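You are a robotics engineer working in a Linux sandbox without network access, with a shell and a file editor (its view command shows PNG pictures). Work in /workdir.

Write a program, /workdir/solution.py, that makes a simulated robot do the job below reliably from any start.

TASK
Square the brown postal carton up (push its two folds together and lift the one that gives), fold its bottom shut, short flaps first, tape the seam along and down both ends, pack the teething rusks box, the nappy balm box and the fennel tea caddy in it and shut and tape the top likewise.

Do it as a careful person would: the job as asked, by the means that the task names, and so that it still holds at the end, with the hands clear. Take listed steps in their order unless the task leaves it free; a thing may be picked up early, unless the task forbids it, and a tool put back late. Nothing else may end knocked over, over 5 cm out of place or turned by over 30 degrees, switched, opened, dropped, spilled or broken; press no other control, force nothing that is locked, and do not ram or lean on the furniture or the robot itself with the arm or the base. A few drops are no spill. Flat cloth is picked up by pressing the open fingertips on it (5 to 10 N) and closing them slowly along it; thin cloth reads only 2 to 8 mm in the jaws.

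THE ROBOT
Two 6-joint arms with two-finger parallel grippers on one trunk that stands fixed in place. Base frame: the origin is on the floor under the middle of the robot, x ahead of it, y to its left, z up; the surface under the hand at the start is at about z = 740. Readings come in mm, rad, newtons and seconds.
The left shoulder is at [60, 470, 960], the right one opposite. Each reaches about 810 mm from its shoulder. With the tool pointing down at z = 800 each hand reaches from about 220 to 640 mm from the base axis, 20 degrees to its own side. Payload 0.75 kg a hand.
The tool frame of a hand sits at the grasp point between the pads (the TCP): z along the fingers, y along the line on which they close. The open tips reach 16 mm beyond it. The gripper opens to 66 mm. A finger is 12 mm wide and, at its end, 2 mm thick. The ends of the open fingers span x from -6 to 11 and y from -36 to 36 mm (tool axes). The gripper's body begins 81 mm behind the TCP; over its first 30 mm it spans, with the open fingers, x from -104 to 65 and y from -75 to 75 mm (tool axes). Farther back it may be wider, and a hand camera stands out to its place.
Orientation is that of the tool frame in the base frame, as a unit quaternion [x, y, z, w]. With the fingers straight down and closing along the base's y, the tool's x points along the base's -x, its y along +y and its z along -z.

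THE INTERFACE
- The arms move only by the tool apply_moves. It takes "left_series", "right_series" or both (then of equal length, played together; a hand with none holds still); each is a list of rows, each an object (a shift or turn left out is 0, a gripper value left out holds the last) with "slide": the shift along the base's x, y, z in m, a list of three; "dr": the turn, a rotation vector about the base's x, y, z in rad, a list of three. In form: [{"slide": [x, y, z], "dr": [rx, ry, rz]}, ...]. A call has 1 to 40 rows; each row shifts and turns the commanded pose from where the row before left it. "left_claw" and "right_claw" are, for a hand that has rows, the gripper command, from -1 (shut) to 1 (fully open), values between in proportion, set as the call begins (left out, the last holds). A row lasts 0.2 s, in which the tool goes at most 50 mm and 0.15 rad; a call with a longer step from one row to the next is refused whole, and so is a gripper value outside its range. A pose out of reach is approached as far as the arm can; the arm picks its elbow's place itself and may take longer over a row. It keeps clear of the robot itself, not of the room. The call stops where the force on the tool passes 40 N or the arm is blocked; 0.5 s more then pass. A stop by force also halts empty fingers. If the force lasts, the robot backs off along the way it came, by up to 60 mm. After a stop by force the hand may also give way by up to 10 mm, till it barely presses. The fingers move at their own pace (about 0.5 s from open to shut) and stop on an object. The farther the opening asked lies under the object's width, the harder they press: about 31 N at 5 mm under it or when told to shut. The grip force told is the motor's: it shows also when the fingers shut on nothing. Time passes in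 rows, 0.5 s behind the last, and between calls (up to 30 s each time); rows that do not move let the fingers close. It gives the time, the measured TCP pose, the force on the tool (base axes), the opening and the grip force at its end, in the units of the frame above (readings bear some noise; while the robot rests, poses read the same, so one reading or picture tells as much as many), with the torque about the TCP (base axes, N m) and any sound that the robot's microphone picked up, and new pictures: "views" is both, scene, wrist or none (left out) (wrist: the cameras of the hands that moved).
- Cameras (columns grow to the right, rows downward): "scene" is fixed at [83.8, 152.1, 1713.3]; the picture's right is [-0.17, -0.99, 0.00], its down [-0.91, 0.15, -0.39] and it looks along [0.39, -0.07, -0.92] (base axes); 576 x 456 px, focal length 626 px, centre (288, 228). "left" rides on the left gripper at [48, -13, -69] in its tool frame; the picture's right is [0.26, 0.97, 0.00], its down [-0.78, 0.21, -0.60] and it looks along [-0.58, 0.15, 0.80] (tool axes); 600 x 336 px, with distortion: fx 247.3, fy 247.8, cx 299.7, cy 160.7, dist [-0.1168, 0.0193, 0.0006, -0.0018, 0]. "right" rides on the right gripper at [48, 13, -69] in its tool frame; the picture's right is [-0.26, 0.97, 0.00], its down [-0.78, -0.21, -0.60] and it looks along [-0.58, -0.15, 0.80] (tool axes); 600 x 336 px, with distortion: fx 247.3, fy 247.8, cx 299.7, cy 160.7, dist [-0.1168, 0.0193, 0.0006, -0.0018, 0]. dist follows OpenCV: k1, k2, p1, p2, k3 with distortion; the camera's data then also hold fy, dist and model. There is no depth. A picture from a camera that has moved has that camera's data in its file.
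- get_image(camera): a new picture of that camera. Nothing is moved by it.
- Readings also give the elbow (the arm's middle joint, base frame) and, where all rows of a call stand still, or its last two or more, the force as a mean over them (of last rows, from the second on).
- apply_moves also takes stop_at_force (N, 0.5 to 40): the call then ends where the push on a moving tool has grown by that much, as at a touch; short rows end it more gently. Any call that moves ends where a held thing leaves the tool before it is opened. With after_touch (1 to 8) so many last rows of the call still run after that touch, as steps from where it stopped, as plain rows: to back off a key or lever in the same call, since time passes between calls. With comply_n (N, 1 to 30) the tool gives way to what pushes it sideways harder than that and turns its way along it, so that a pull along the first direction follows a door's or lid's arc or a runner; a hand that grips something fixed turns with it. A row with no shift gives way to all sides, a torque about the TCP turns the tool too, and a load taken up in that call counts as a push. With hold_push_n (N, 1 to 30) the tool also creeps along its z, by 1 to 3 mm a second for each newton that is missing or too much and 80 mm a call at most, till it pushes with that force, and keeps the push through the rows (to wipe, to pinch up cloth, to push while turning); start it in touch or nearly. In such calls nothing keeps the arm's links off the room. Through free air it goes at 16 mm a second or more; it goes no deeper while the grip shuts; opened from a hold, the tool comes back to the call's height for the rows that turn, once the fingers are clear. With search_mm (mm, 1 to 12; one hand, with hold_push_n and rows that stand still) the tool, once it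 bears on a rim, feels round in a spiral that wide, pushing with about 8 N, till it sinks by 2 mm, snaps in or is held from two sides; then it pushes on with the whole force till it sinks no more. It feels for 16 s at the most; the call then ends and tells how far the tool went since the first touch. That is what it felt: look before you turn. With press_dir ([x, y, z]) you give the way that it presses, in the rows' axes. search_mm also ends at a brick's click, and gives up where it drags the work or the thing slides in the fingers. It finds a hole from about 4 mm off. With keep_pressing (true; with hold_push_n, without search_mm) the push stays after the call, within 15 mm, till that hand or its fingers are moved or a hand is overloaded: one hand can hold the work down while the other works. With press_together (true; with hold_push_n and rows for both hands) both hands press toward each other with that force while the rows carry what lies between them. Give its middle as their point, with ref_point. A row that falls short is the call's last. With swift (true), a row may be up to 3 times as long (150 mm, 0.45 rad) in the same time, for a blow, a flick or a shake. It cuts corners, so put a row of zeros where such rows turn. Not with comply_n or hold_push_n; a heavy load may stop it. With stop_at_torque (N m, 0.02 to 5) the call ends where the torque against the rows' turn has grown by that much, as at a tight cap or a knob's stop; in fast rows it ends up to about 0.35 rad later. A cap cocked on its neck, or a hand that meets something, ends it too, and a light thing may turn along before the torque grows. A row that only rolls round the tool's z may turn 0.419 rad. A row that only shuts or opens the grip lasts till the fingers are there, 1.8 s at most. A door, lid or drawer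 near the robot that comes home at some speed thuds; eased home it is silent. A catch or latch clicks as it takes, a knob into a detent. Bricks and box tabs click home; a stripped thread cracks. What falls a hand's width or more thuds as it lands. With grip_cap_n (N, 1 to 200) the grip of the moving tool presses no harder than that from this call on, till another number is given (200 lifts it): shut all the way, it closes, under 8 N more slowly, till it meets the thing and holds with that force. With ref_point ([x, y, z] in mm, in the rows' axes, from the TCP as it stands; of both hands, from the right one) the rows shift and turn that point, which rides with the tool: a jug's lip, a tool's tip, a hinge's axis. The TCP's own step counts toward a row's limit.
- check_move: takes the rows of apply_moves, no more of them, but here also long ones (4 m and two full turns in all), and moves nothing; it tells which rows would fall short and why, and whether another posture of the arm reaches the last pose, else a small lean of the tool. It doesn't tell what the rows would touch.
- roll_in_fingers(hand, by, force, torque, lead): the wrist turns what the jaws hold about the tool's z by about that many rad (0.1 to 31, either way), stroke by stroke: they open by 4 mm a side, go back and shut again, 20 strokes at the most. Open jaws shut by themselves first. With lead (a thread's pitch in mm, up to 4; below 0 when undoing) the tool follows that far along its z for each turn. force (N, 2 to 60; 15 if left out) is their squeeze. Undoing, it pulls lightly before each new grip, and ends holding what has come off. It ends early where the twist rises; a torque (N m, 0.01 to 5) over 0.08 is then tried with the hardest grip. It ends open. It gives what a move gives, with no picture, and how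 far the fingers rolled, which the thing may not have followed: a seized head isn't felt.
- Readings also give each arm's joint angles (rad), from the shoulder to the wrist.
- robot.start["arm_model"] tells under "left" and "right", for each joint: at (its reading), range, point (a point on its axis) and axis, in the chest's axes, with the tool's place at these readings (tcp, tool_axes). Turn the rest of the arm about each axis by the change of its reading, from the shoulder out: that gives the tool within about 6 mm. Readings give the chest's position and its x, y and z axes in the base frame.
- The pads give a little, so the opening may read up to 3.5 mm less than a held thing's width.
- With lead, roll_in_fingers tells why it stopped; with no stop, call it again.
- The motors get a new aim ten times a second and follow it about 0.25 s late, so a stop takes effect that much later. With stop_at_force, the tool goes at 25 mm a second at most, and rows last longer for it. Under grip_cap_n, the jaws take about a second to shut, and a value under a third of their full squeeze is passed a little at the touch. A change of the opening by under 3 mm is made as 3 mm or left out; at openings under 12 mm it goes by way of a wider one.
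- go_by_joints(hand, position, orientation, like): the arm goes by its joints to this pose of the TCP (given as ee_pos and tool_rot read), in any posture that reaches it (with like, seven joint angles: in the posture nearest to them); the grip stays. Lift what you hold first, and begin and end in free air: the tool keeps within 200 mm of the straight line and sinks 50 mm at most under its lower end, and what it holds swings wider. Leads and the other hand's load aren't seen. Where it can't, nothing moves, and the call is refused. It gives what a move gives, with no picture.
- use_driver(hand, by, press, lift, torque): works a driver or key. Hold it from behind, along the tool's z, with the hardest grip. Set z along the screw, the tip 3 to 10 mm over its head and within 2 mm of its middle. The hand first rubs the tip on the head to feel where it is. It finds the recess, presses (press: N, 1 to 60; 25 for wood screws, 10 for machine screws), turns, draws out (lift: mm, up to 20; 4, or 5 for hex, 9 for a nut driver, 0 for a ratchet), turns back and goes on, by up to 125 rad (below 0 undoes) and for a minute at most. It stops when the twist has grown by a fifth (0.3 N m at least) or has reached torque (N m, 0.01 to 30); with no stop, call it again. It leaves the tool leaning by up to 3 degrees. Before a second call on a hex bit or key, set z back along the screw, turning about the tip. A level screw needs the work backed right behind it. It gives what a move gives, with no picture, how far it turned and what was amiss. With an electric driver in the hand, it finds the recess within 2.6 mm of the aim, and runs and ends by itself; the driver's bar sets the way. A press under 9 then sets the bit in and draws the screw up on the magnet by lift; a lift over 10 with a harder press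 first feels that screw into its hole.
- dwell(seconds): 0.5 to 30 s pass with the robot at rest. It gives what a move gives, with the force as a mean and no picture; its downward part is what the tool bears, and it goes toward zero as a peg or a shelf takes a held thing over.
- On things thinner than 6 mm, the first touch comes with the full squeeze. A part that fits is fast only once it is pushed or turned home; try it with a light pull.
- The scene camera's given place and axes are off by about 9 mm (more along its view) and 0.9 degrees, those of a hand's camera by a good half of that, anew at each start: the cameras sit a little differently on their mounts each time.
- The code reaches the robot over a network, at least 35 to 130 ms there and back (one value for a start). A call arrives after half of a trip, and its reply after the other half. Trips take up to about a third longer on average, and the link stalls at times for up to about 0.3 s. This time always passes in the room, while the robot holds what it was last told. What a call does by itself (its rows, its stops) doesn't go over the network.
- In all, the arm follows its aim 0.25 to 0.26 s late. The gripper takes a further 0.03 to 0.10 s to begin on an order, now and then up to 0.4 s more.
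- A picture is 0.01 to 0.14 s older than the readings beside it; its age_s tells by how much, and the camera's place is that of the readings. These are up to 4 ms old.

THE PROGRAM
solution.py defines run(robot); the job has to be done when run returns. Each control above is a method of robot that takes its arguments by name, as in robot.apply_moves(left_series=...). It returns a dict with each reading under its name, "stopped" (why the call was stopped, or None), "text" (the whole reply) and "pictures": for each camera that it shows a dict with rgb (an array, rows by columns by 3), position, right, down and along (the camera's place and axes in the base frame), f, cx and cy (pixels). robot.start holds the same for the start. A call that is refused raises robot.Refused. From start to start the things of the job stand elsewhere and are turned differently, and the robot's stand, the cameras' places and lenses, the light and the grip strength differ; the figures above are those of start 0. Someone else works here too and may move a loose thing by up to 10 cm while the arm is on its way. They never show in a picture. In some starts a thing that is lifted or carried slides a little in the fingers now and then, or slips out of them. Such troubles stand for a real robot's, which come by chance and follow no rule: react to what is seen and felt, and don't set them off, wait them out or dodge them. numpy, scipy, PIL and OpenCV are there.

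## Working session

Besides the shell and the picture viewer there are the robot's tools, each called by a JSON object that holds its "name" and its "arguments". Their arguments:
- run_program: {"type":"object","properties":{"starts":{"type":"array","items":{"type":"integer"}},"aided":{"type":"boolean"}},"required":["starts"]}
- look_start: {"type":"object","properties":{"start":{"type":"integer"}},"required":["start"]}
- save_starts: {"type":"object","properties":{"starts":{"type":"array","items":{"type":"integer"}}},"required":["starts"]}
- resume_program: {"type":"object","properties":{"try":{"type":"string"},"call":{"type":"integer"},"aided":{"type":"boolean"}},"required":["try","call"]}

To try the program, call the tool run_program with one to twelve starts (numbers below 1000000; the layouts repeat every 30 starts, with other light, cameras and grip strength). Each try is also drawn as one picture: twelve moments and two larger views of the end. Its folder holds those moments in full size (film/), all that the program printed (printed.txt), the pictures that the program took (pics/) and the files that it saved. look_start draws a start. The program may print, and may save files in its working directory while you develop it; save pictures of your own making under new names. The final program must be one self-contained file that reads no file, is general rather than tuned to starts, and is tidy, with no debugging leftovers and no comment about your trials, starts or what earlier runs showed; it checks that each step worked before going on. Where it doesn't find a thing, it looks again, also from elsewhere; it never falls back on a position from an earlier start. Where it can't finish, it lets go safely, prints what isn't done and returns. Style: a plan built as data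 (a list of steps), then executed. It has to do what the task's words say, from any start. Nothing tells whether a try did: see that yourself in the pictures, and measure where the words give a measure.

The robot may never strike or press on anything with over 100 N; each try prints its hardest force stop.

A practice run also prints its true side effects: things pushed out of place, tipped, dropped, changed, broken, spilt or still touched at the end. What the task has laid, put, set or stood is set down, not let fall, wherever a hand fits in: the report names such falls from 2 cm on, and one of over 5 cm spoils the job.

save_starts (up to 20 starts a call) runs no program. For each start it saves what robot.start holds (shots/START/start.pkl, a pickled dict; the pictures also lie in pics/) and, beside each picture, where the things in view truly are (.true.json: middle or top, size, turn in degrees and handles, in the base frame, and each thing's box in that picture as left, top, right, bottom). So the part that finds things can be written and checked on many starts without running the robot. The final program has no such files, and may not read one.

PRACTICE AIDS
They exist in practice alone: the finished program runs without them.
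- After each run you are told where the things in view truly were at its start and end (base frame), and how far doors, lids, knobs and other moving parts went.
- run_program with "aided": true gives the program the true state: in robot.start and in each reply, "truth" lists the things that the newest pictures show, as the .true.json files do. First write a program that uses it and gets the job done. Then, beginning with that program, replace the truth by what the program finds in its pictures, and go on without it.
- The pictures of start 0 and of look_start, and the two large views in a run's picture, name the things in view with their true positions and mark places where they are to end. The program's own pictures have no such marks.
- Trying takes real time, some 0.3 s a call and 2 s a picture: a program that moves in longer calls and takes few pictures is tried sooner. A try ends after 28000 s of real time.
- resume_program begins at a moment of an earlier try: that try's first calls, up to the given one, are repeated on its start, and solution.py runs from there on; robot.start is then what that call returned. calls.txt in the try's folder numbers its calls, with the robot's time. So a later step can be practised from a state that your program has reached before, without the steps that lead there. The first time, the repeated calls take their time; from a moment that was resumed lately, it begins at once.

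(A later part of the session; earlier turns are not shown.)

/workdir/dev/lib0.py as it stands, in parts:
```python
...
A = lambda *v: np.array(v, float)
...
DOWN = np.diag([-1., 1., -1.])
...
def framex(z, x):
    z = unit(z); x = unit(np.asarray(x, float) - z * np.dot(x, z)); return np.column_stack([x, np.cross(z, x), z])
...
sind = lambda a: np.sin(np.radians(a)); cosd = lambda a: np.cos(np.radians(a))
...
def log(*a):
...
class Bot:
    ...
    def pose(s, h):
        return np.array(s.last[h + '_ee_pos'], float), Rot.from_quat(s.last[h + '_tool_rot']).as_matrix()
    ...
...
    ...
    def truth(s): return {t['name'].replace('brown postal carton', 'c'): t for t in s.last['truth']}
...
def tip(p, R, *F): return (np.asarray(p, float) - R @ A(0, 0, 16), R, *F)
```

```bash
cd /workdir; ls dev runs; cat dev/lib0.py
```

```text
dev:
build.sh
e1.py
e2.py
e3.py
fitk.py
lib0.py
sheet.py

runs:
002_start1
003_start0
004_start0
005_start0
006_start0
006_start1
007_start0
008_start0
009_start3
010_start3
011_start3
012_start3
013_start5
import numpy as np, cv2, json, time, pickle
from scipy.spatial.transform import Rotation as Rot
np.set_printoptions(precision=1, suppress=True, linewidth=200)
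A = lambda *v: np.array(v, float)
def unit(v):
    v = np.asarray(v, float); return v / np.linalg.norm(v)
def rot(axis, deg): return Rot.from_rotvec(unit(axis) * np.radians(deg)).as_matrix()
X, Y, Z = np.eye(3)
DOWN = np.diag([-1., 1., -1.])
def frame(z, y):
    z = unit(z); y = unit(np.asarray(y, float) - z * np.dot(y, z)); return np.column_stack([np.cross(y, z), y, z])
def framex(z, x):
    z = unit(z); x = unit(np.asarray(x, float) - z * np.dot(x, z)); return np.column_stack([x, np.cross(z, x), z])
def rv(R): return Rot.from_matrix(R).as_rotvec()
def RV(v): return Rot.from_rotvec(v).as_matrix()
def Ry(a): c, s = np.cos(a), np.sin(a); return np.array([[c, 0, s], [0, 1, 0], [-s, 0, c]])
def Rz(a): c, s = np.cos(a), np.sin(a); return np.array([[c, -s, 0], [s, c, 0], [0, 0, 1]])
sind = lambda a: np.sin(np.radians(a)); cosd = lambda a: np.cos(np.radians(a))
SG = {'left': -1, 'right': 1}
LIM = np.array([[-3.05, 3.05], [-1.81, 1.22], [0.035, 3.1], [-3.05, 3.05], [-1.83, 2.19], [-3.05, 3.05]])
def fk(h, q, full=False):
    s = SG[h]; S = A(60, -470 * s, 960); R1 = Rz(s * q[0])
    E = S + R1 @ Ry(q[1]) @ A(59.55, 0, 300); R3 = R1 @ Ry(q[1] + q[2]); W = E + R3 @ A(0, 0, 300)
    R4 = R3 @ Rz(s * q[3]); R = R4 @ Ry(q[4]) @ Rz(s * q[5]); p = W + R @ A(0, 0, 199.7)
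    if not full: return p, R
    ax = [s * Z, R1[:, 1], R1[:, 1], s * R3[:, 2], R4[:, 1], s * R[:, 2]]; pt = [S, S, E, W, W, W]
    J = np.array([np.r_[np.cross(a, p - o) / 1000, a] for a, o in zip(ax, pt)]).T
    return p, R, J, E, W
def ik(h, p, R, near=None):
    s = SG[h]; d = np.asarray(p) - R @ A(0, 0, 199.7) - A(60, -470 * s, 960)
    q1 = np.arctan2(d[1], d[0]); r = np.hypot(d[0], d[1]); D = np.hypot(r, d[2]); a, b = 305.85, 300.
    c = (D * D - a * a - b * b) / (2 * a * b)
    if abs(c) > 1: return None
    e = np.arccos(c); t = np.arctan2(r, d[2]) - np.arctan2(b * np.sin(e), a + b * c)
    q2 = t - 0.196; q3 = e + 0.196
    M = (Rz(q1) @ Ry(q2 + q3)).T @ R
    q5 = np.arccos(np.clip(M[2, 2], -1, 1)); q4 = np.arctan2(M[1, 2], M[0, 2]); q6 = np.arctan2(M[2, 1], -M[2, 0])
    sols = [A(s * q1, q2, q3, s * q4, q5, s * q6), A(s * q1, q2, q3, s * (q4 + np.pi), -q5, s * (q6 + np.pi))]
    ref = np.zeros(6) if near is None else near
    for q in sols: q[[3, 5]] = ref[[3, 5]] + (q[[3, 5]] - ref[[3, 5]] + np.pi) % (2 * np.pi) - np.pi
    return min(sols, key=lambda q: np.abs(q - ref)[3:].sum())
LOG = []
def log(*a):
    with open('log.txt', 'a') as f: f.write(' '.join(' '.join(str(x) for x in a).split()).replace('[ ', '[') + '\n')
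LAG = np.radians([0.1, 0.48, 0.42, 0.25, 0.2, 0.18])
STIFF = A(80, 220, 180, 20, 40, 15)
class Bot:
    def __init__(s, robot):
        s.r = robot; s.last = robot.start; s.n = 0
        s.cmd = {h: s.pose(h) for h in SG}; s.aim = dict(s.cmd); s.way = {h: np.zeros(6) for h in SG}; s.F = {h: np.zeros(3) for h in SG}
    def pose(s, h):
        return np.array(s.last[h + '_ee_pos'], float), Rot.from_quat(s.last[h + '_tool_rot']).as_matrix()
    def q(s, h): return np.delete(A(*s.last[h + '_joint angles']), 2)
    def sync(s, h):
        q = ik(h, *s.pose(h), s.q(h))
        s.aim[h] = fk(h, (s.q(h) if q is None else q) + LAG * s.way[h])
    def go(s, left=None, right=None, v=30., w=0.11, tail=0, tag='', free='', comp=True, fr=3., **kw):
        T = {h: t for h, t in (('left', left), ('right', right)) if t is not None}
        T = {h: (t if isinstance(t, list) else [t]) for h, t in T.items()}
        rows = {h: [] for h in T}; cm = {h: [] for h in T}; start = dict(s.cmd); Fs = dict(s.F)
        for k in range(max(len(t) for t in T.values())):
            d = {}; P0 = dict(s.cmd); F0 = dict(s.F)
            for h in T:
                p0, R0 = s.cmd[h]
                p1, R1, *F = T[h][min(k, len(T[h]) - 1)]; s.F[h] = np.array(F[0], float) if F else np.zeros(3)
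                p1 = p0 if p1 is None else np.array(p1, float); R1 = R0 if R1 is None else R1
                d[h] = (p1 - p0, rv(R1 @ R0.T)); s.cmd[h] = (p1, R1)
            n = int(np.ceil(max(max(np.linalg.norm(a) / v, np.linalg.norm(b) / w, np.linalg.norm(s.F[h] - F0[h]) / fr, 1) for h, (a, b) in d.items())))
            for h in T:
                cm[h] += [(P0[h][0] + d[h][0] * i / n, RV(d[h][1] * i / n) @ P0[h][1], F0[h] + (s.F[h] - F0[h]) * i / n) for i in range(1, n + 1)]
        for h in T:
            q = ik(h, *start[h], s.q(h)); bad = False
            if q is None: q = s.q(h)
            load = lambda q, F: fk(h, q, True)[2][:3].T @ F / STIFF
            qt = q + load(q, Fs[h])
            for p, R, F in cm[h]:
                q1 = ik(h, p, R, q)
                if q1 is None: log('!! reach', tag, h, p); raise RuntimeError('reach ' + tag)
                if not bad and ((q1 < LIM[:, 0]).any() or (q1 > LIM[:, 1]).any() or np.abs(q1 - q).max() > 0.5): log('!! joints', tag, h, p, np.degrees(q), np.degrees(q1)); bad = True
                q = q1; q1 = q + load(q, F); s.way[h] = np.clip(s.way[h] + (q1 - qt) / np.radians(0.15), -1, 1); qt = q1
                pa, Ra = fk(h, qt + LAG * s.way[h]) if comp else (p, R)
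                dp, dr = pa - s.aim[h][0], rv(Ra @ s.aim[h][1].T)
                dp *= min(1, 49 / (np.linalg.norm(dp) + 1e-9)); dr *= min(1, 0.148 / (np.linalg.norm(dr) + 1e-9))
                s.aim[h] = (s.aim[h][0] + dp, RV(dr) @ s.aim[h][1])
                rows[h].append({'slide': list(dp / 1000), 'dr': list(dr)})
            rows[h] += [{'slide': [0, 0, 0]}] * tail
        n = len(rows[h]); views = kw.pop('views', None)
        for i in range(0, n, 40):
            k2 = dict(kw)
            if views and i + 40 >= n: k2['views'] = views
            s.last = s.r.apply_moves(**{h + '_series': rows[h][i:i + 40] for h in T}, **k2); s.n += 1
            if s.last['stopped']: log('STOP', s.last['stopped']); break
        for k in s.last:
            if not any(w in k for w in ('left', 'right', 'chest', 'text', 'time_s', 'stopped', 'truth', 'pictures', 'stops')) or 'short' in k: log('  >>', k, s.last[k])
        for h in T:
            s.show(h, tag)
            if h[0] in free: s.sync(h)
            if s.last['stopped']: s.aim[h] = s.cmd[h] = s.pose(h); s.F[h] = np.zeros(3)
        return s.last
    def jump(s, h, p, R, q=None, tag=''):
        q = ik(h, p, R, q); q0 = s.q(h)
        s.last = s.r.go_by_joints(hand=h, position=list(map(float, p)), orientation=list(Rot.from_matrix(R).as_quat()), like=list(np.insert(q, 2, 0))); s.n += 1
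        s.cmd[h] = (np.array(p, float), R); s.way[h] = np.sign(s.q(h) - q0); s.show(h, tag); s.sync(h)
    def show(s, h, tag=''):
        p, R = s.pose(h)
        log(s.n, tag, h[0], p.round().astype(int), 'e', p - s.cmd[h][0], '%.1f' % np.degrees(np.linalg.norm(rv(R @ s.cmd[h][1].T))), 'F', A(*s.last[h + '_force']).round().astype(int), 'w', s.last[h + '_grip_width'], 'q', np.degrees(s.q(h)).round().astype(int))
        with open('data.jsonl', 'a') as f: f.write(json.dumps(dict(h=h, tag=tag, p=list(p), R=R.tolist(), cp=list(s.aim[h][0]), cR=s.aim[h][1].tolist(), q=list(s.q(h)), F=s.last[h + '_force'], T=s.last[h + '_ft_torque'])) + '\n')
    def truth(s): return {t['name'].replace('brown postal carton', 'c'): t for t in s.last['truth']}
    def state(s):
        T = s.truth(); c = T.get('c', dict(centre=None, yaw=None, tilt=None))
        log('    carton', c['centre'], c['yaw'], c['tilt'], ' '.join(sorted(''.join(w[0] for w in k.split()[1:]) + ':%.0f' % t['now'] for k, t in T.items() if 'now' in t)))
def look(hand, eye, target, up=Z):
    sg = 1 if hand == 'right' else -1
    C = np.column_stack([A(-0.26 * sg, 0.97, 0), A(-0.78, -0.21 * sg, -0.6), A(-0.58, -0.15 * sg, 0.8)])
    u, _, vt = np.linalg.svd(C); C = u @ vt
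    al = unit(np.asarray(target, float) - eye); dn = unit(-np.asarray(up, float) + al * np.dot(up, al))
    R = np.column_stack([np.cross(dn, al), dn, al]) @ C.T
    return np.asarray(eye, float) - R @ A(48, 13 * sg, -69), R
def tip(p, R, *F): return (np.asarray(p, float) - R @ A(0, 0, 16), R, *F)
```

```bash
cd /workdir; cat dev/e2.py; echo ------; cat dev/e3.py; cat dev/build.sh; cat dev/sheet.py
```

```text
def tipat(b, h): p, R = b.pose(h); return p + 16 * R[:, 2]
def square(b):
    b.go(left=([330, 350, 1000], DOWN), right=([330, -330, 950], DOWN), views='scene', left_claw=-1, right_claw=-1, free='lr')
    c = b.truth()['c']; C = A(*c['centre'][:2], 740); u = A(cosd(c['yaw']), sind(c['yaw']), 0); v = np.cross(Z, u)
    RL = lambda t: frame(-Z * cosd(t) + u * sind(t), -u); RR = lambda t: frame(-Z * cosd(t) - u * sind(t), -u)
    Rl = RL(12); Rr = RR(15)
    L = C - 120 * u; H = C + 120 * u
    b.go(left=tip(L - 14 * u + 80 * Z, Rl), right=tip(H + 184 * u + 80 * Z, Rr), free='lr')
    b.go(left=tip(L - 14 * u + 25 * Z, Rl), right=tip(H + 184 * u + 25 * Z, Rr), free='lr', v=12)
    b.go(left=tip(L - 14 * u - 12 * Z, Rl), right=tip(H + 184 * u - 3 * Z, Rr), v=6, tail=2)
    zl, zr = [tipat(b, h)[2] - 740 for h in ('left', 'right')]
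    pl = L - 14 * u + zl * Z
    b.go(left=tip(pl - 2 * Z, Rl), right=tip(H + 184 * u + (zr + 3) * Z, Rr), v=4, tail=2)
    b.go(right=tip(H + 160 * u + (zr + 2) * Z, Rr), v=4, tail=2)
    H = H - 12 * u; L = L - 12 * u; F = 16
    b.go(left=tip(pl - 3 * Z, Rl, F * u), right=tip(H + 172 * u + (zr + 1) * Z, Rr, -F * u), v=4, tail=2, tag='F%d' % F); b.state()
    for th, F, sh, tl, tr in [(6, 16, 0, 12, 15), (12, 12, 0, 12, 15), (20, 7, 0, 12, 15), (30, 5, 20, 15, 20), (45, 4, 50, 25, 30), (60, 3, 80, 38, 40), (75, 2, 90, 45, 45), (90, 2, 90, 45, 50), (97, 2, 90, 45, 50)]:
        P = H + 170 * (u * cosd(th) + Z * sind(th)); d = unit(P - L)
        b.go(right=tip(P + (2 + sh) * u - (5 + th / 8) * Z, RR(tr), -F * d), left=tip(pl + sh * u + (-3 if th < 15 else 3) * Z, RL(tl), F * u), v=6, views='scene' if th in (45, 97) else None, tag=str(th)); b.state()
    return P + sh * u, pl + sh * u, u, RL, RR
def run(robot):
    b = Bot(robot)
    P, pl, u, RL, RR = square(b)
    for k in (30, 60, 100, 140):
        b.go(right=tip(P + k * u - 10 * Z, RR(50)), v=6); b.state()
    b.go(right=(None, None), tail=30, views='scene'); b.state()
------
def tipat(b, h): p, R = b.pose(h); return p + 16 * R[:, 2]
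def run(robot):
    b = Bot(robot)
    b.go(left=([330, 350, 1000], DOWN), right=([330, -330, 950], DOWN), views='scene', left_claw=-1, right_claw=-1, free='lr')
    for tl, hl, tr, hr in [(28, 0, 0, 1), (28, 2.5, 0, 1), (20, 0, 0, 1), (28, 0, 28, 1), (28, 0, 28, 9), (12, 0, 28, 9)]:
        log('=====', tl, hl, tr, hr)
        c = b.truth()['c']; C = A(*c['centre'][:2], 740); u = A(cosd(c['yaw']), sind(c['yaw']), 0); v = np.cross(Z, u); C = C - 35 * v
        RL = lambda t: frame(-Z * cosd(t) + u * sind(t), -u); RR = lambda t: frame(-Z * cosd(t) - u * sind(t), -u)
        Rl = RL(tl); Rr = RR(tr)
        L = C - 120 * u; H = C + 120 * u
        b.go(left=tip(L - 10 * u + 50 * Z, Rl), right=tip(H + 184 * u + 50 * Z, Rr), free='lr')
        b.go(left=tip(L - 10 * u + 15 * Z, Rl), right=tip(H + 184 * u + 15 * Z, Rr), free='lr', v=12)
        b.go(left=tip(L - 10 * u - 9 * Z, Rl), right=tip(H + 184 * u - 3 * Z, Rr), v=6, tail=2)
        zl, zr = [tipat(b, h)[2] - 740 for h in ('left', 'right')]
        pl = L - 10 * u + (zl + hl + (2 if hl else -1)) * Z; zr += hr + 2
        b.go(left=tip(pl, Rl), right=tip(H + 184 * u + zr * Z, Rr), v=4, tail=2)
        b.go(right=tip(H + 158 * u + zr * Z, Rr), v=4, tail=2)
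        H = H - 8 * u; L = L - 8 * u; F = 7
        b.go(left=tip(pl, Rl, F * u - 2 * Z), right=tip(H + 171 * u + zr * Z, Rr, -F * u), v=4, tail=2)
        for F in (7, 11, 15, 19):
            b.go(left=tip(pl, Rl, F * u - 2 * Z), right=tip(H + 170 * u + (zr + 28) * Z, Rr, -F * u), v=4, tail=2, tag='F%d' % F); b.state()
        F = 5
        b.go(left=tip(pl, Rl, F * u), right=tip(H + 170 * u + (zr + 28) * Z, Rr, -F * u), v=4)
        b.go(left=tip(pl, Rl, F * u), right=tip(H + 170 * u + zr * Z, Rr, -F * u), v=4)
        b.go(left=[tip(pl + 2 * Z, Rl), tip(pl - 8 * u + 5 * Z, Rl), tip(pl - 8 * u + 50 * Z, Rl)], right=[tip(H + 175 * u + zr * Z, Rr), tip(H + 184 * u + zr * Z, Rr), tip(H + 184 * u + 50 * Z, Rr)], v=8)
        c = b.truth()['c']; C = A(*c['centre'][:2], 740)
        if C[1] > 12:
            Rl = RL(15); b.go(left=[tip(C + 50 * Z, Rl), tip(C + 2 * Z, Rl), tip(C + 2 * Z + (C[1] + 25) * u, Rl), tip(C + 2 * Z + (C[1] + 5) * u + 50 * Z, Rl)], v=10)
#!/bin/bash
cd /workdir/dev; cat "$@" > ../solution.py; python3 -m py_compile ../solution.py
import sys,cv2,numpy as np
# usage: sheet.py out cols scale files...
out,cols,sc=sys.argv[1],int(sys.argv[2]),float(sys.argv[3])
ims=[]
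for f in sys.argv[4:]:
    crop=None
    if '@' in f: f,c=f.split('@'); crop=[int(v) for v in c.split(',')]
    im=cv2.imread(f)
    if crop: im=im[crop[1]:crop[3],crop[0]:crop[2]]
    im=cv2.resize(im,None,fx=sc,fy=sc,interpolation=cv2.INTER_CUBIC if sc>1 else cv2.INTER_AREA)
    cv2.putText(im,f.split('/')[-1][:-4],(3,12),0,0.45,(0,255,255),1); ims.append(im)
H=max(i.shape[0] for i in ims);W=max(i.shape[1] for i in ims)
rows=(len(ims)+cols-1)//cols
S=np.zeros((H*rows,W*cols,3),np.uint8)
for k,i in enumerate(ims): S[k//cols*H:k//cols*H+i.shape[0],k%cols*W:k%cols*W+i.shape[1]]=i
cv2.imwrite('/workdir/pics/'+out+'.png',S)
```

View /workdir/start0/pics/000_scene.png

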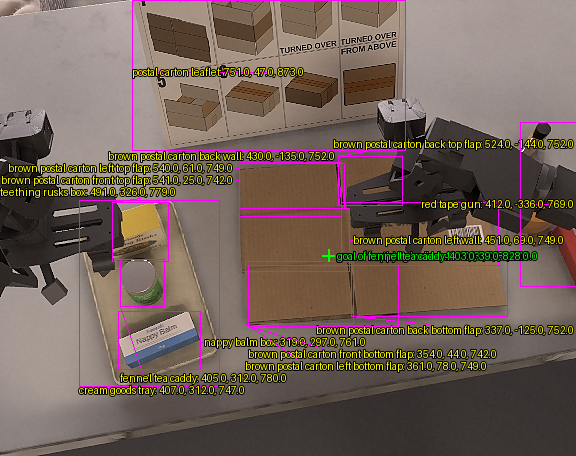

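```bash
cd /workdir; cat > dev/gaps.py <<'E'
import json,glob,numpy as np
for s in range(20):
    T={}
    for f in glob.glob(f'shots/{s}/pics/*.true.json'):
        d=json.load(open(f)); d=d if isinstance(d,list) else d.get('things',d)
        for t in d: T[t['name']]=t
    c=T['brown postal carton']; y=np.radians(c['yaw']); u=np.array([np.cos(y),np.sin(y)]); v=np.array([-u[1],u[0]]); C=np.array(c['centre'][:2])
    L=C-120*u; P=C+290*u
    o=f"{s} c{c['centre'][:2]} {c['yaw']:.0f} "
    for k in ('cream goods tray','nappy balm box','fennel tea caddy','teething rusks box'):
        if k in T: p=np.array(T[k]['centre'][:2])-L; o+=f" {k[:5]}({p@u:.0f},{p@v:.0f})"
    if 'red tape gun' in T: g=T['red tape gun']; p=np.array(g['centre'][:2])-P; o+=f" gun({p@u:.0f},{p@v:.0f}) {g['yaw']-c['yaw']-90:.0f}"
    print(o)
    if s==0: 
        for k,t in T.items():
            if 'wall' in k or k=='brown postal carton' or 'left bottom' in k or 'front bottom' in k: print({a:b for a,b in t.items() if a!='box'})
E
python3 dev/gaps.py
```

```text
0 c[447.0, 34.0] -96  cream(-152,-69) nappy(-128,-155) fenne(-152,-71) teeth(-175,13) gun(82,4) 11
{'name': 'brown postal carton', 'centre': [447.0, 34.0, 742.0], 'size': [240.0, 101.0, 4.0], 'yaw': -96.0, 'tilt': 0, 'foot_top_z': [740.0, 743.0]}
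{'name': 'brown postal carton front bottom flap', 'centre': [354.0, 44.0, 742.0], 'handles': [[323.0, 86.0, 742.0]], 'moves': 'turns', 'axis': [0.1, 1.0, 0.0], 'pivot': [397.0, 39.0, 742.0], 'now': 0.0, 'shut_open': [90.0, 0.0]}
{'name': 'brown postal carton back wall', 'centre': [430.0, -135.0, 752.0], 'moves': 'turns', 'axis': [-1.0, 0.1, 0.0], 'pivot': [419.0, -254.0, 750.0], 'now': 178.0, 'shut_open': [90.0, 0.0]}
{'name': 'brown postal carton left bottom flap', 'centre': [361.0, 78.0, 749.0], 'handles': [[324.0, 54.0, 750.0]], 'moves': 'turns', 'axis': [-0.1, -0.99, 0.03], 'pivot': [404.0, 74.0, 749.0], 'now': 0.0, 'shut_open': [90.0, 0.0]}
{'name': 'brown postal carton left wall', 'centre': [451.0, 69.0, 749.0], 'moves': 'turns', 'axis': [-1.0, 0.1, 0.0], 'pivot': [442.0, -15.0, 750.0], 'now': 2.0, 'shut_open': [90.0, 0.0]}
1 c[381.0, 5.0] -86  cream(-205,79) nappy(-178,-6) fenne(-204,78) teeth(-232,160)
2 c[388.0, 53.0] -91  cream(-100,26) nappy(-96,-64) fenne(-99,24) teeth(-104,111) gun(94,46) 18
3 c[441.0, 16.0] -91  cream(-166,-37) nappy(-161,-127) fenne(-166,-39) teeth(-172,48) gun(142,27) 32
4 c[378.0, 7.0] -82  cream(-169,149) nappy(-203,65) fenne(-170,147) teeth(-138,227)
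5 c[446.0, 0.0] -89  cream(-197,31) nappy(-206,-58) fenne(-197,29) teeth(-188,115)
6 c[406.0, -2.0] -76  cream(-137,130) nappy(-162,43) fenne(-138,128) teeth(-115,212)
7 c[397.0, 63.0] -88  cream(-136,18) nappy(-137,-72) fenne(-136,16) teeth(-136,103)
8 c[434.0, 19.0] -74  cream(-126,105) nappy(-159,22) fenne(-126,103) teeth(-95,184) gun(93,-140) 16
9 c[406.0, 2.0] -69  cream(-105,176) nappy(-145,95) fenne(-105,174) teeth(-66,251)
10 c[418.0, 31.0] -75  cream(-150,41) nappy(-174,-46) fenne(-150,39) teeth(-127,123) gun(115,-70) -22
11 c[450.0, 15.0] -108  cream(-137,-107) nappy(-117,-194) fenne(-136,-108) teeth(-155,-23)
12 c[459.0, 12.0] -97  cream(-169,-78) nappy(-126,-156) fenne(-168,-79) teeth(-209,-3)
13 c[353.0, 1.0] -85  cream(-135,96) nappy(-156,8) fenne(-136,94) teeth(-114,178) gun(79,-27) 10
14 c[383.0, 43.0] -88  cream(-172,55) nappy(-174,-35) fenne(-172,53) teeth(-171,140) gun(127,50) 11
15 c[384.0, 46.0] -107  cream(-122,-34) nappy(-100,-122) fenne(-121,-36) teeth(-143,48) gun(116,144) 18
16 c[427.0, 43.0] -76  cream(-127,67) nappy(-157,-17) fenne(-128,65) teeth(-98,147)
17 c[399.0, 21.0] -79  cream(-164,34) nappy(-156,-55) fenne(-164,32) teeth(-172,119)
18 c[456.0, 5.0] -94  cream(-149,3) nappy(-139,-86) fenne(-149,1) teeth(-159,87)
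19 c[368.0, 42.0] -70  cream(-102,120) nappy(-120,32) fenne(-102,118) teeth(-85,203) gun(135,-7) -36
```

```bash
cd /workdir; python3 dev/sheet.py a 2 1.2 start0/pics/000_left.png start0/pics/000_right.png; ls runs/011_start3 runs/011_start3/*
```

```text
runs/011_start3/calls.txt
runs/011_start3/data.jsonl
runs/011_start3/film.png
runs/011_start3/log.txt
runs/011_start3/printed.txt
runs/011_start3/solution.py

runs/011_start3:
calls.txt
data.jsonl
film
film.png
log.txt
pics
printed.txt
solution.py

runs/011_start3/film:
00_0s.png
01_3s.png
02_9s.png
03_15s.png
04_20s.png
05_22s.png
06_22s.png
07_28s.png
08_29s.png
09_34s.png
10_43s.png
11_43s.png

runs/011_start3/pics:
000_left.json
000_left.png
000_right.json
000_right.png
000_scene.json
000_scene.png
001_scene.json
001_scene.png
015_scene.json
015_scene.png
020_scene.json
020_scene.png
026_scene.json
026_scene.png
```

View /workdir/pics/a.png

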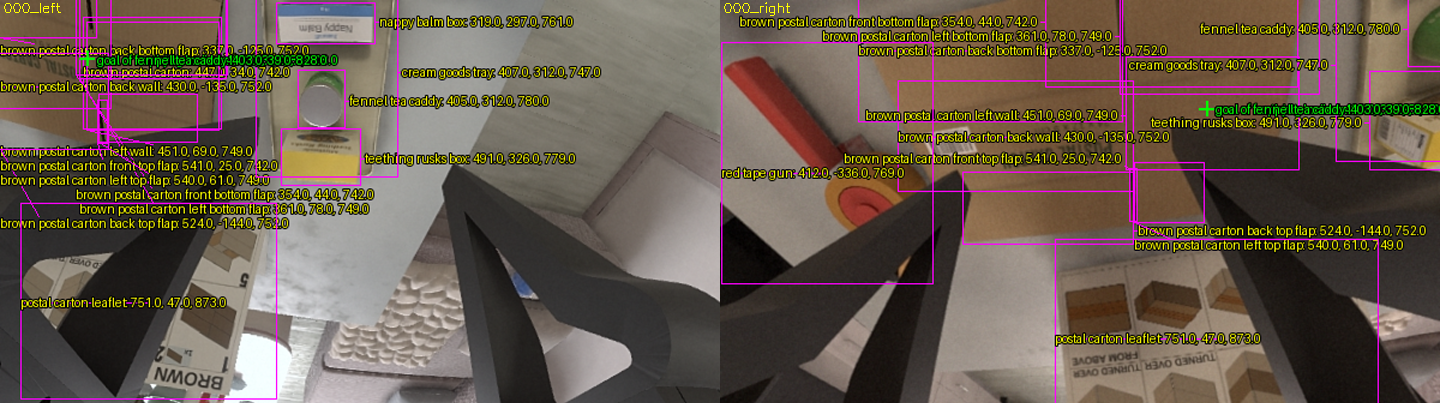

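```bash
cd /workdir; sed -i "s/        log(s.n, tag, h\[0\], p.round/        if not getattr(s, 'quiet', 0): log(s.n, tag, h[0], p.round/" dev/lib0.py
cat > dev/e4.py <<'E'
def tipat(b, h): p, R = b.pose(h); return p + 16 * R[:, 2]
def fr_(mode, t, w):
    z = -Z * cosd(t) + w * sind(t)
    if mode == 'y': return framex(z, -X + w * w[0])
    return framex(z, w if mode == 'xp' else -w)
def trial(b, cl, cr, lift=22):
    (ml, tl, hl), (mr, tr, hr) = cl, cr
    c = b.truth()['c']; C = A(*c['centre'][:2], 740); u = A(cosd(c['yaw']), sind(c['yaw']), 0); v = np.cross(Z, u); C = C - 15 * v
    Rl = fr_(ml, tl, u); Rr = fr_(mr, tr, -u)
    gl, gr = (3 if ml == 'y' else 7), (3 if mr == 'y' else 7)
    L = C - (120 + gl) * u; P = C + (290 + gr) * u
    b.go(left=tip(L - 8 * u + 20 * Z, Rl), right=tip(P + 8 * u + 20 * Z, Rr), free='lr', v=20)
    b.go(left=tip(L - 8 * u + 12 * Z, Rl), right=tip(P + 8 * u + 12 * Z, Rr), free='lr', v=6)
    b.go(left=tip(L - 8 * u - 7 * Z, Rl), right=tip(P + 8 * u - 3 * Z, Rr), v=5, tail=2)
    zl, zr = [tipat(b, h)[2] - 740 for h in ('left', 'right')]
    b.go(left=tip(L - 8 * u + 14 * Z, Rl), right=tip(P + 8 * u + 18 * Z, Rr), free='lr', v=6)
    pl = L + (zl + hl) * Z; pr = P + (zr + hr) * Z
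    b.go(left=tip(pl - 7 * u + Z, Rl), right=tip(pr + 7 * u, Rr), v=4, tail=1)
    el, er = tipat(b, 'left')[2] - pl[2] - 1, tipat(b, 'right')[2] - pr[2]
    pl = pl - el * Z; pr = pr - er * Z
    b.go(left=tip(pl + u, Rl), right=tip(pr - u, Rr), v=2, tail=1)
    b.go(left=tip(pl + u, Rl, 4 * u), right=tip(pr - u, Rr, -4 * u), v=2, fr=1, tail=1)
    a, c2 = tipat(b, 'left'), tipat(b, 'right'); out = 'z %.1f %.1f h %.1f %.1f span %.1f |' % (zl, zr, a[2] - 740 - zl, c2[2] - 740 - zr, (c2 - a) @ u)
    for F in (7, 10, 13, 16, 19):
        b.go(left=tip(pl, Rl, F * u - Z), right=tip(pr + lift * Z, Rr, -F * u), v=5, tail=2)
        T = b.truth(); th = [t['now'] for k, t in T.items() if k in ('c left wall', 'c right wall')]; out += ' %s/%s' % (th[0] if th else None, T.get('c', {}).get('tilt'))
        if th and th[0] > 6 or b.last['stopped']: break
    log(cl, cr, out, 'OPEN %d' % F if th and th[0] > 6 else '', 'hl %.1f' % (tipat(b, 'left')[2] - 740 - zl), T.get('c', {}).get('centre'))
    b.go(left=tip(pl, Rl, 3 * u), right=tip(pr + lift * Z, Rr, -3 * u), v=4)
    b.go(left=tip(pl, Rl, 3 * u), right=tip(pr + 2 * Z, Rr, -3 * u), v=5)
    b.go(left=[tip(pl + 2 * Z, Rl), tip(pl - 10 * u + 5 * Z, Rl), tip(pl - 10 * u + 30 * Z, Rl)], right=[tip(pr + 2 * Z, Rr), tip(pr + 10 * u + 3 * Z, Rr), tip(pr + 10 * u + 30 * Z, Rr)], v=6, free='lr')
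def run(robot):
    b = Bot(robot); b.quiet = 1
    b.go(left=([330, 350, 1000], DOWN), right=([330, -330, 950], DOWN), views='scene', left_claw=-1, right_claw=-1, free='lr')
    c = b.truth()['c']; C = A(*c['centre'][:2], 740); u = A(cosd(c['yaw']), sind(c['yaw']), 0)
    b.go(left=tip(C - 130 * u + 90 * Z, fr_(*TR[0][0][:2], u)), right=tip(C + 300 * u + 90 * Z, fr_(*TR[0][1][:2], -u)), free='lr')
    for cl, cr in TR: trial(b, cl, cr)
E
cat > dev/cfg.py <<'E'
TR = [(('y', 38, 0), ('y', t, h)) for t in (28, 14, 0) for h in (1, 4, 6.5, 9)]
E
dev/build.sh lib0.py cfg.py e4.py
```

```text
(no output)
```

{"name": "run_program", "arguments": {"starts": [5], "aided": true}}

```text
start 5: the program ran to its end; ended at 250 s after 165 calls; force stops 0; side effects: none; picture: runs/014_start5/film.png
truly, at the start (base frame, mm): brown postal carton middle [446.0, 0.0, 742.0], turned -89.0 degrees; teething rusks box middle [556.0, 310.0, 779.0], turned -95.0 degrees; brown postal carton inside top [401.0, -1.0, 828.0], turned -89.0 degrees; nappy balm box middle [382.0, 325.0, 761.0], turned -91.0 degrees; fennel tea caddy middle [469.0, 317.0, 780.0], turned -95.0 degrees; brown postal carton front bottom flap middle [352.0, -2.0, 742.0], turned to 0.0 degrees (shut 90.0, open 0.0); brown postal carton left bottom flap middle [355.0, 33.0, 749.0], turned to 0.0 degrees (shut 90.0, open 0.0); brown postal carton back bottom flap middle [356.0, -172.0, 752.0], turned to 0.0 degrees (shut 90.0, open 0.0); brown postal carton left wall middle [445.0, 35.0, 749.0], turned to 2.0 degrees (shut 90.0, open 0.0); brown postal carton back wall middle [450.0, -170.0, 752.0], turned to 178.0 degrees (shut 90.0, open 0.0); brown postal carton left top flap middle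 [535.0, 38.0, 749.0], turned to 0.0 degrees (shut 90.0, open 0.0); brown postal carton front top flap middle [540.0, 3.0, 742.0], turned to 0.0 degrees (shut 90.0, open 0.0); brown postal carton back top flap middle [544.0, -167.0, 752.0], turned to 0.0 degrees (shut 90.0, open 0.0); cream goods tray middle [471.0, 317.0, 747.0], turned -95.0 degrees
truly, at the end (base frame, mm): brown postal carton middle [440.0, -28.0, 742.0], turned -93.0 degrees; teething rusks box middle [556.0, 310.0, 779.0], turned -95.0 degrees; brown postal carton inside top [395.0, -26.0, 828.0], turned -93.0 degrees; nappy balm box middle [382.0, 325.0, 761.0], turned -91.0 degrees; fennel tea caddy middle [469.0, 317.0, 780.0], turned -95.0 degrees; brown postal carton left wall middle [441.0, 7.0, 749.0], turned to 2.0 degrees (shut 90.0, open 0.0); brown postal carton left bottom flap middle [352.0, 12.0, 749.0], turned to 0.1 degrees (shut 90.0, open 0.0); brown postal carton right bottom flap middle [338.0, -228.0, 745.0], turned to -0.0 degrees (shut 90.0, open 0.0); brown postal carton back wall middle [430.0, -198.0, 752.0], turned to 178.0 degrees (shut 90.0, open 0.0); brown postal carton left top flap middle [531.0, 2.0, 749.0], turned to -0.0 degrees (shut 90.0, open 0.0); brown postal carton back bottom flap middle [336.0, -193.0, 751.0], turned to 0.2 degrees (shut 90.0, open 0.0); brown postal carton front bottom flap middle [346.0, -23.0, 742.0], turned to 0.1 degrees (shut 90.0, open 0.0); red tape gun middle [534.0, -415.0, 769.0], turned 15.0 degrees; brown postal carton back top flap middle [524.0, -203.0, 751.0], turned to 0.2 degrees (shut 90.0, open 0.0); brown postal carton front top flap middle [533.0, -34.0, 742.0], turned to 0.4 degrees (shut 90.0, open 0.0);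 cream goods tray middle [471.0, 317.0, 747.0], turned -95.0 degrees
truly, parts that move: brown postal carton front bottom flap turns from 90 (shut) to 0 (open) degrees: 0 at the start, 0 to 0.2 on the way, 0.1 at the end; brown postal carton left bottom flap turns from 90 (shut) to 0 (open) degrees: 0 at the start, 0 to 0.1 on the way, 0.1 at the end; brown postal carton back bottom flap turns from 90 (shut) to 0 (open) degrees: 0 at the start, 0 to 0.2 on the way, 0.2 at the end; brown postal carton left wall turns from 90 (shut) to 0 (open) degrees: 2 at the start, 2 to 11.4 on the way, 2 at the end; brown postal carton back wall turns from 90 (shut) to 0 (open) degrees: 178 at the start, 168.5 to 178 on the way, 178 at the end; brown postal carton left top flap turns from 90 (shut) to 0 (open) degrees: 0 at the start, -0.1 to 0 on the way, -0 at the end; brown postal carton front top flap turns from 90 (shut) to 0 (open) degrees: 0 at the start, 0 to 0.7 on the way, 0.4 at the end; brown postal carton back top flap turns from 90 (shut) to 0 (open) degrees: 0 at the start, 0 to 0.2 on the way, 0.2 at the end
```

```bash
cd /workdir; cat $(ls -d runs/* | tail -1)/log.txt
```

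```text
('y', 38, 0) ('y', 28, 1) z 1.2 -1.3 h 1.9 1.5 span 413.1 | 2.0/3 2.0/3 2.0/3 10.5/0 OPEN 16 hl 5.0 [448.0, -1.0, 743.0]
('y', 38, 0) ('y', 28, 4) z 1.2 -2.6 h 1.1 4.7 span 412.9 | 2.0/3 2.0/3 2.0/3 11.4/0 OPEN 16 hl 4.6 [447.0, -1.0, 742.0]
('y', 38, 0) ('y', 28, 6.5) z 1.3 -2.5 h 1.8 8.2 span 413.7 | 2.0/3 10.1/1 OPEN 10 hl 3.2 [448.0, -2.0, 743.0]
('y', 38, 0) ('y', 28, 9) z 1.1 -2.4 h 2.8 9.0 span 413.5 | 4.8/2 9.8/0 OPEN 10 hl 3.7 [446.0, -3.0, 742.0]
('y', 38, 0) ('y', 14, 1) z 1.2 -1.2 h 1.8 0.7 span 414.1 | 2.0/3 2.0/3 2.0/3 10.5/1 OPEN 16 hl 4.1 [449.0, -2.0, 744.0]
('y', 38, 0) ('y', 14, 4) z 1.3 -1.3 h 1.3 4.2 span 413.6 | 2.0/2 2.0/3 2.0/3 2.0/3 2.0/3 hl 5.2 [450.0, -3.0, 752.0]
('y', 38, 0) ('y', 14, 6.5) z 1.4 -1.3 h 1.5 8.2 span 412.8 | 3.5/2 8.7/0 OPEN 10 hl 3.1 [444.0, -5.0, 742.0]
('y', 38, 0) ('y', 14, 9) z 1.3 -1.1 h 0.9 10.8 span 412.2 | 2.0/3 10.4/1 OPEN 10 hl 3.3 [446.0, -6.0, 743.0]
('y', 38, 0) ('y', 0, 1) z 1.3 -0.9 h 1.4 0.5 span 415.0 | 2.0/2 2.0/2 2.0/2 2.0/2 10.2/1 OPEN 19 hl 4.9 [453.0, -2.0, 744.0]
('y', 38, 0) ('y', 0, 4) z 1.6 -0.6 h 2.1 5.8 span 413.1 | 2.0/2 2.0/2 2.0/2 9.7/1 OPEN 16 hl 4.5 [449.0, -15.0, 744.0]
('y', 38, 0) ('y', 0, 6.5) z 1.4 -0.9 h 1.8 8.1 span 412.5 | 2.0/2 2.0/2 2.0/3 2.0/3 10.5/1 OPEN 19 hl 5.3 [449.0, -25.0, 744.0]
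('y', 38, 0) ('y', 0, 9) z 1.4 -0.9 h 1.1 9.0 span 411.7 | 2.0/3 2.0/3 2.0/3 9.7/1 OPEN 16 hl 3.8 [446.0, -26.0, 743.0]
```

```bash
cd /workdir; cat > dev/cfg.py <<'E'
TR = [(('y', t, h), ('y', 14, 8)) for t in (22, 14, 6) for h in (-1, 1, 2.5, 4)] + [(('xm', 12, h), ('y', 14, 8)) for h in (-1, 2, 4)]
E
dev/build.sh lib0.py cfg.py e4.py
```

```text
(no output)
```

{"name": "run_program", "arguments": {"starts": [5], "aided": true}}

```text
start 5: the program ran to its end; ended at 309 s after 205 calls; force stops 0; side effects: none; picture: runs/015_start5/film.png
truly, at the start (base frame, mm): brown postal carton middle [446.0, 0.0, 742.0], turned -89.0 degrees; teething rusks box middle [556.0, 310.0, 779.0], turned -95.0 degrees; brown postal carton inside top [401.0, -1.0, 828.0], turned -89.0 degrees; nappy balm box middle [382.0, 325.0, 761.0], turned -91.0 degrees; fennel tea caddy middle [469.0, 317.0, 780.0], turned -95.0 degrees; brown postal carton front bottom flap middle [352.0, -2.0, 742.0], turned to 0.0 degrees (shut 90.0, open 0.0); brown postal carton left bottom flap middle [355.0, 33.0, 749.0], turned to 0.0 degrees (shut 90.0, open 0.0); brown postal carton back bottom flap middle [356.0, -172.0, 752.0], turned to 0.0 degrees (shut 90.0, open 0.0); brown postal carton left wall middle [445.0, 35.0, 749.0], turned to 2.0 degrees (shut 90.0, open 0.0); brown postal carton back wall middle [450.0, -170.0, 752.0], turned to 178.0 degrees (shut 90.0, open 0.0); brown postal carton left top flap middle [535.0, 38.0, 749.0], turned to 0.0 degrees (shut 90.0, open 0.0); brown postal carton front top flap middle [540.0, 3.0, 742.0], turned to 0.0 degrees (shut 90.0, open 0.0); brown postal carton back top flap middle [544.0, -167.0, 752.0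], turned to 0.0 degrees (shut 90.0, open 0.0); cream goods tray middle [471.0, 317.0, 747.0], turned -95.0 degrees
truly, at the end (base frame, mm): brown postal carton middle [466.0, 149.0, 742.0], turned -100.0 degrees; teething rusks box middle [577.0, 331.0, 779.0], turned -100.0 degrees; brown postal carton inside top [422.0, 156.0, 828.0], turned -100.0 degrees; nappy balm box middle [404.0, 362.0, 761.0], turned -96.0 degrees; fennel tea caddy middle [492.0, 351.0, 780.0], turned -100.0 degrees; cream goods tray middle [494.0, 347.0, 747.0], turned -100.0 degrees; brown postal carton right wall middle [430.0, -54.0, 745.0], turned to 2.0 degrees (shut 90.0, open 0.0); brown postal carton left wall middle [472.0, 183.0, 749.0], turned to 2.0 degrees (shut 90.0, open 0.0); brown postal carton right bottom flap middle [342.0, -38.0, 745.0], turned to 0.0 degrees (shut 90.0, open 0.0); brown postal carton left bottom flap middle [384.0, 199.0, 749.0], turned to 0.1 degrees (shut 90.0, open 0.0); brown postal carton back wall middle [436.0, -19.0, 752.0], turned to 178.0 degrees (shut 90.0, open 0.0); brown postal carton left top flap middle [561.0, 167.0, 749.0], turned to 0.1 degrees (shut 90.0, open 0.0); brown postal carton back bottom flap middle [344.0, -2.0, 751.0], turned to 0.3 degrees (shut 90.0, open 0.0); brown postal carton front bottom flap middle [374.0, 165.0, 742.0], turned to 0.1 degrees (shut 90.0, open 0.0); brown postal carton back top flap middle [529.0, -35.0, 751.0], turned to 0.3 degrees (shut 90.0, open 0.0); brown postal carton front top flap middle [559.0, 132.0, 742.0], turned to 0.3 degrees (shut 90.0, open 0.0)
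truly, parts that move: brown postal carton front bottom flap turns from 90 (shut) to 0 (open) degrees: 0 at the start, 0 to 0.1 on the way, 0.1 at the end; brown postal carton left bottom flap turns from 90 (shut) to 0 (open) degrees: 0 at the start, 0 to 0.1 on the way, 0.1 at the end; brown postal carton back bottom flap turns from 90 (shut) to 0 (open) degrees: 0 at the start, 0 to 0.3 on the way, 0.3 at the end; brown postal carton left wall turns from 90 (shut) to 0 (open) degrees: 2 at the start, 2 to 9.7 on the way, 2 at the end; brown postal carton back wall turns from 90 (shut) to 0 (open) degrees: 178 at the start, 170.3 to 178 on the way, 178 at the end; brown postal carton left top flap turns from 90 (shut) to 0 (open) degrees: 0 at the start, 0 to 0.1 on the way, 0.1 at the end; brown postal carton front top flap turns from 90 (shut) to 0 (open) degrees: 0 at the start, 0 to 0.4 on the way, 0.3 at the end; brown postal carton back top flap turns from 90 (shut) to 0 (open) degrees: 0 at the start, 0 to 0.3 on the way, 0.3 at the end
```

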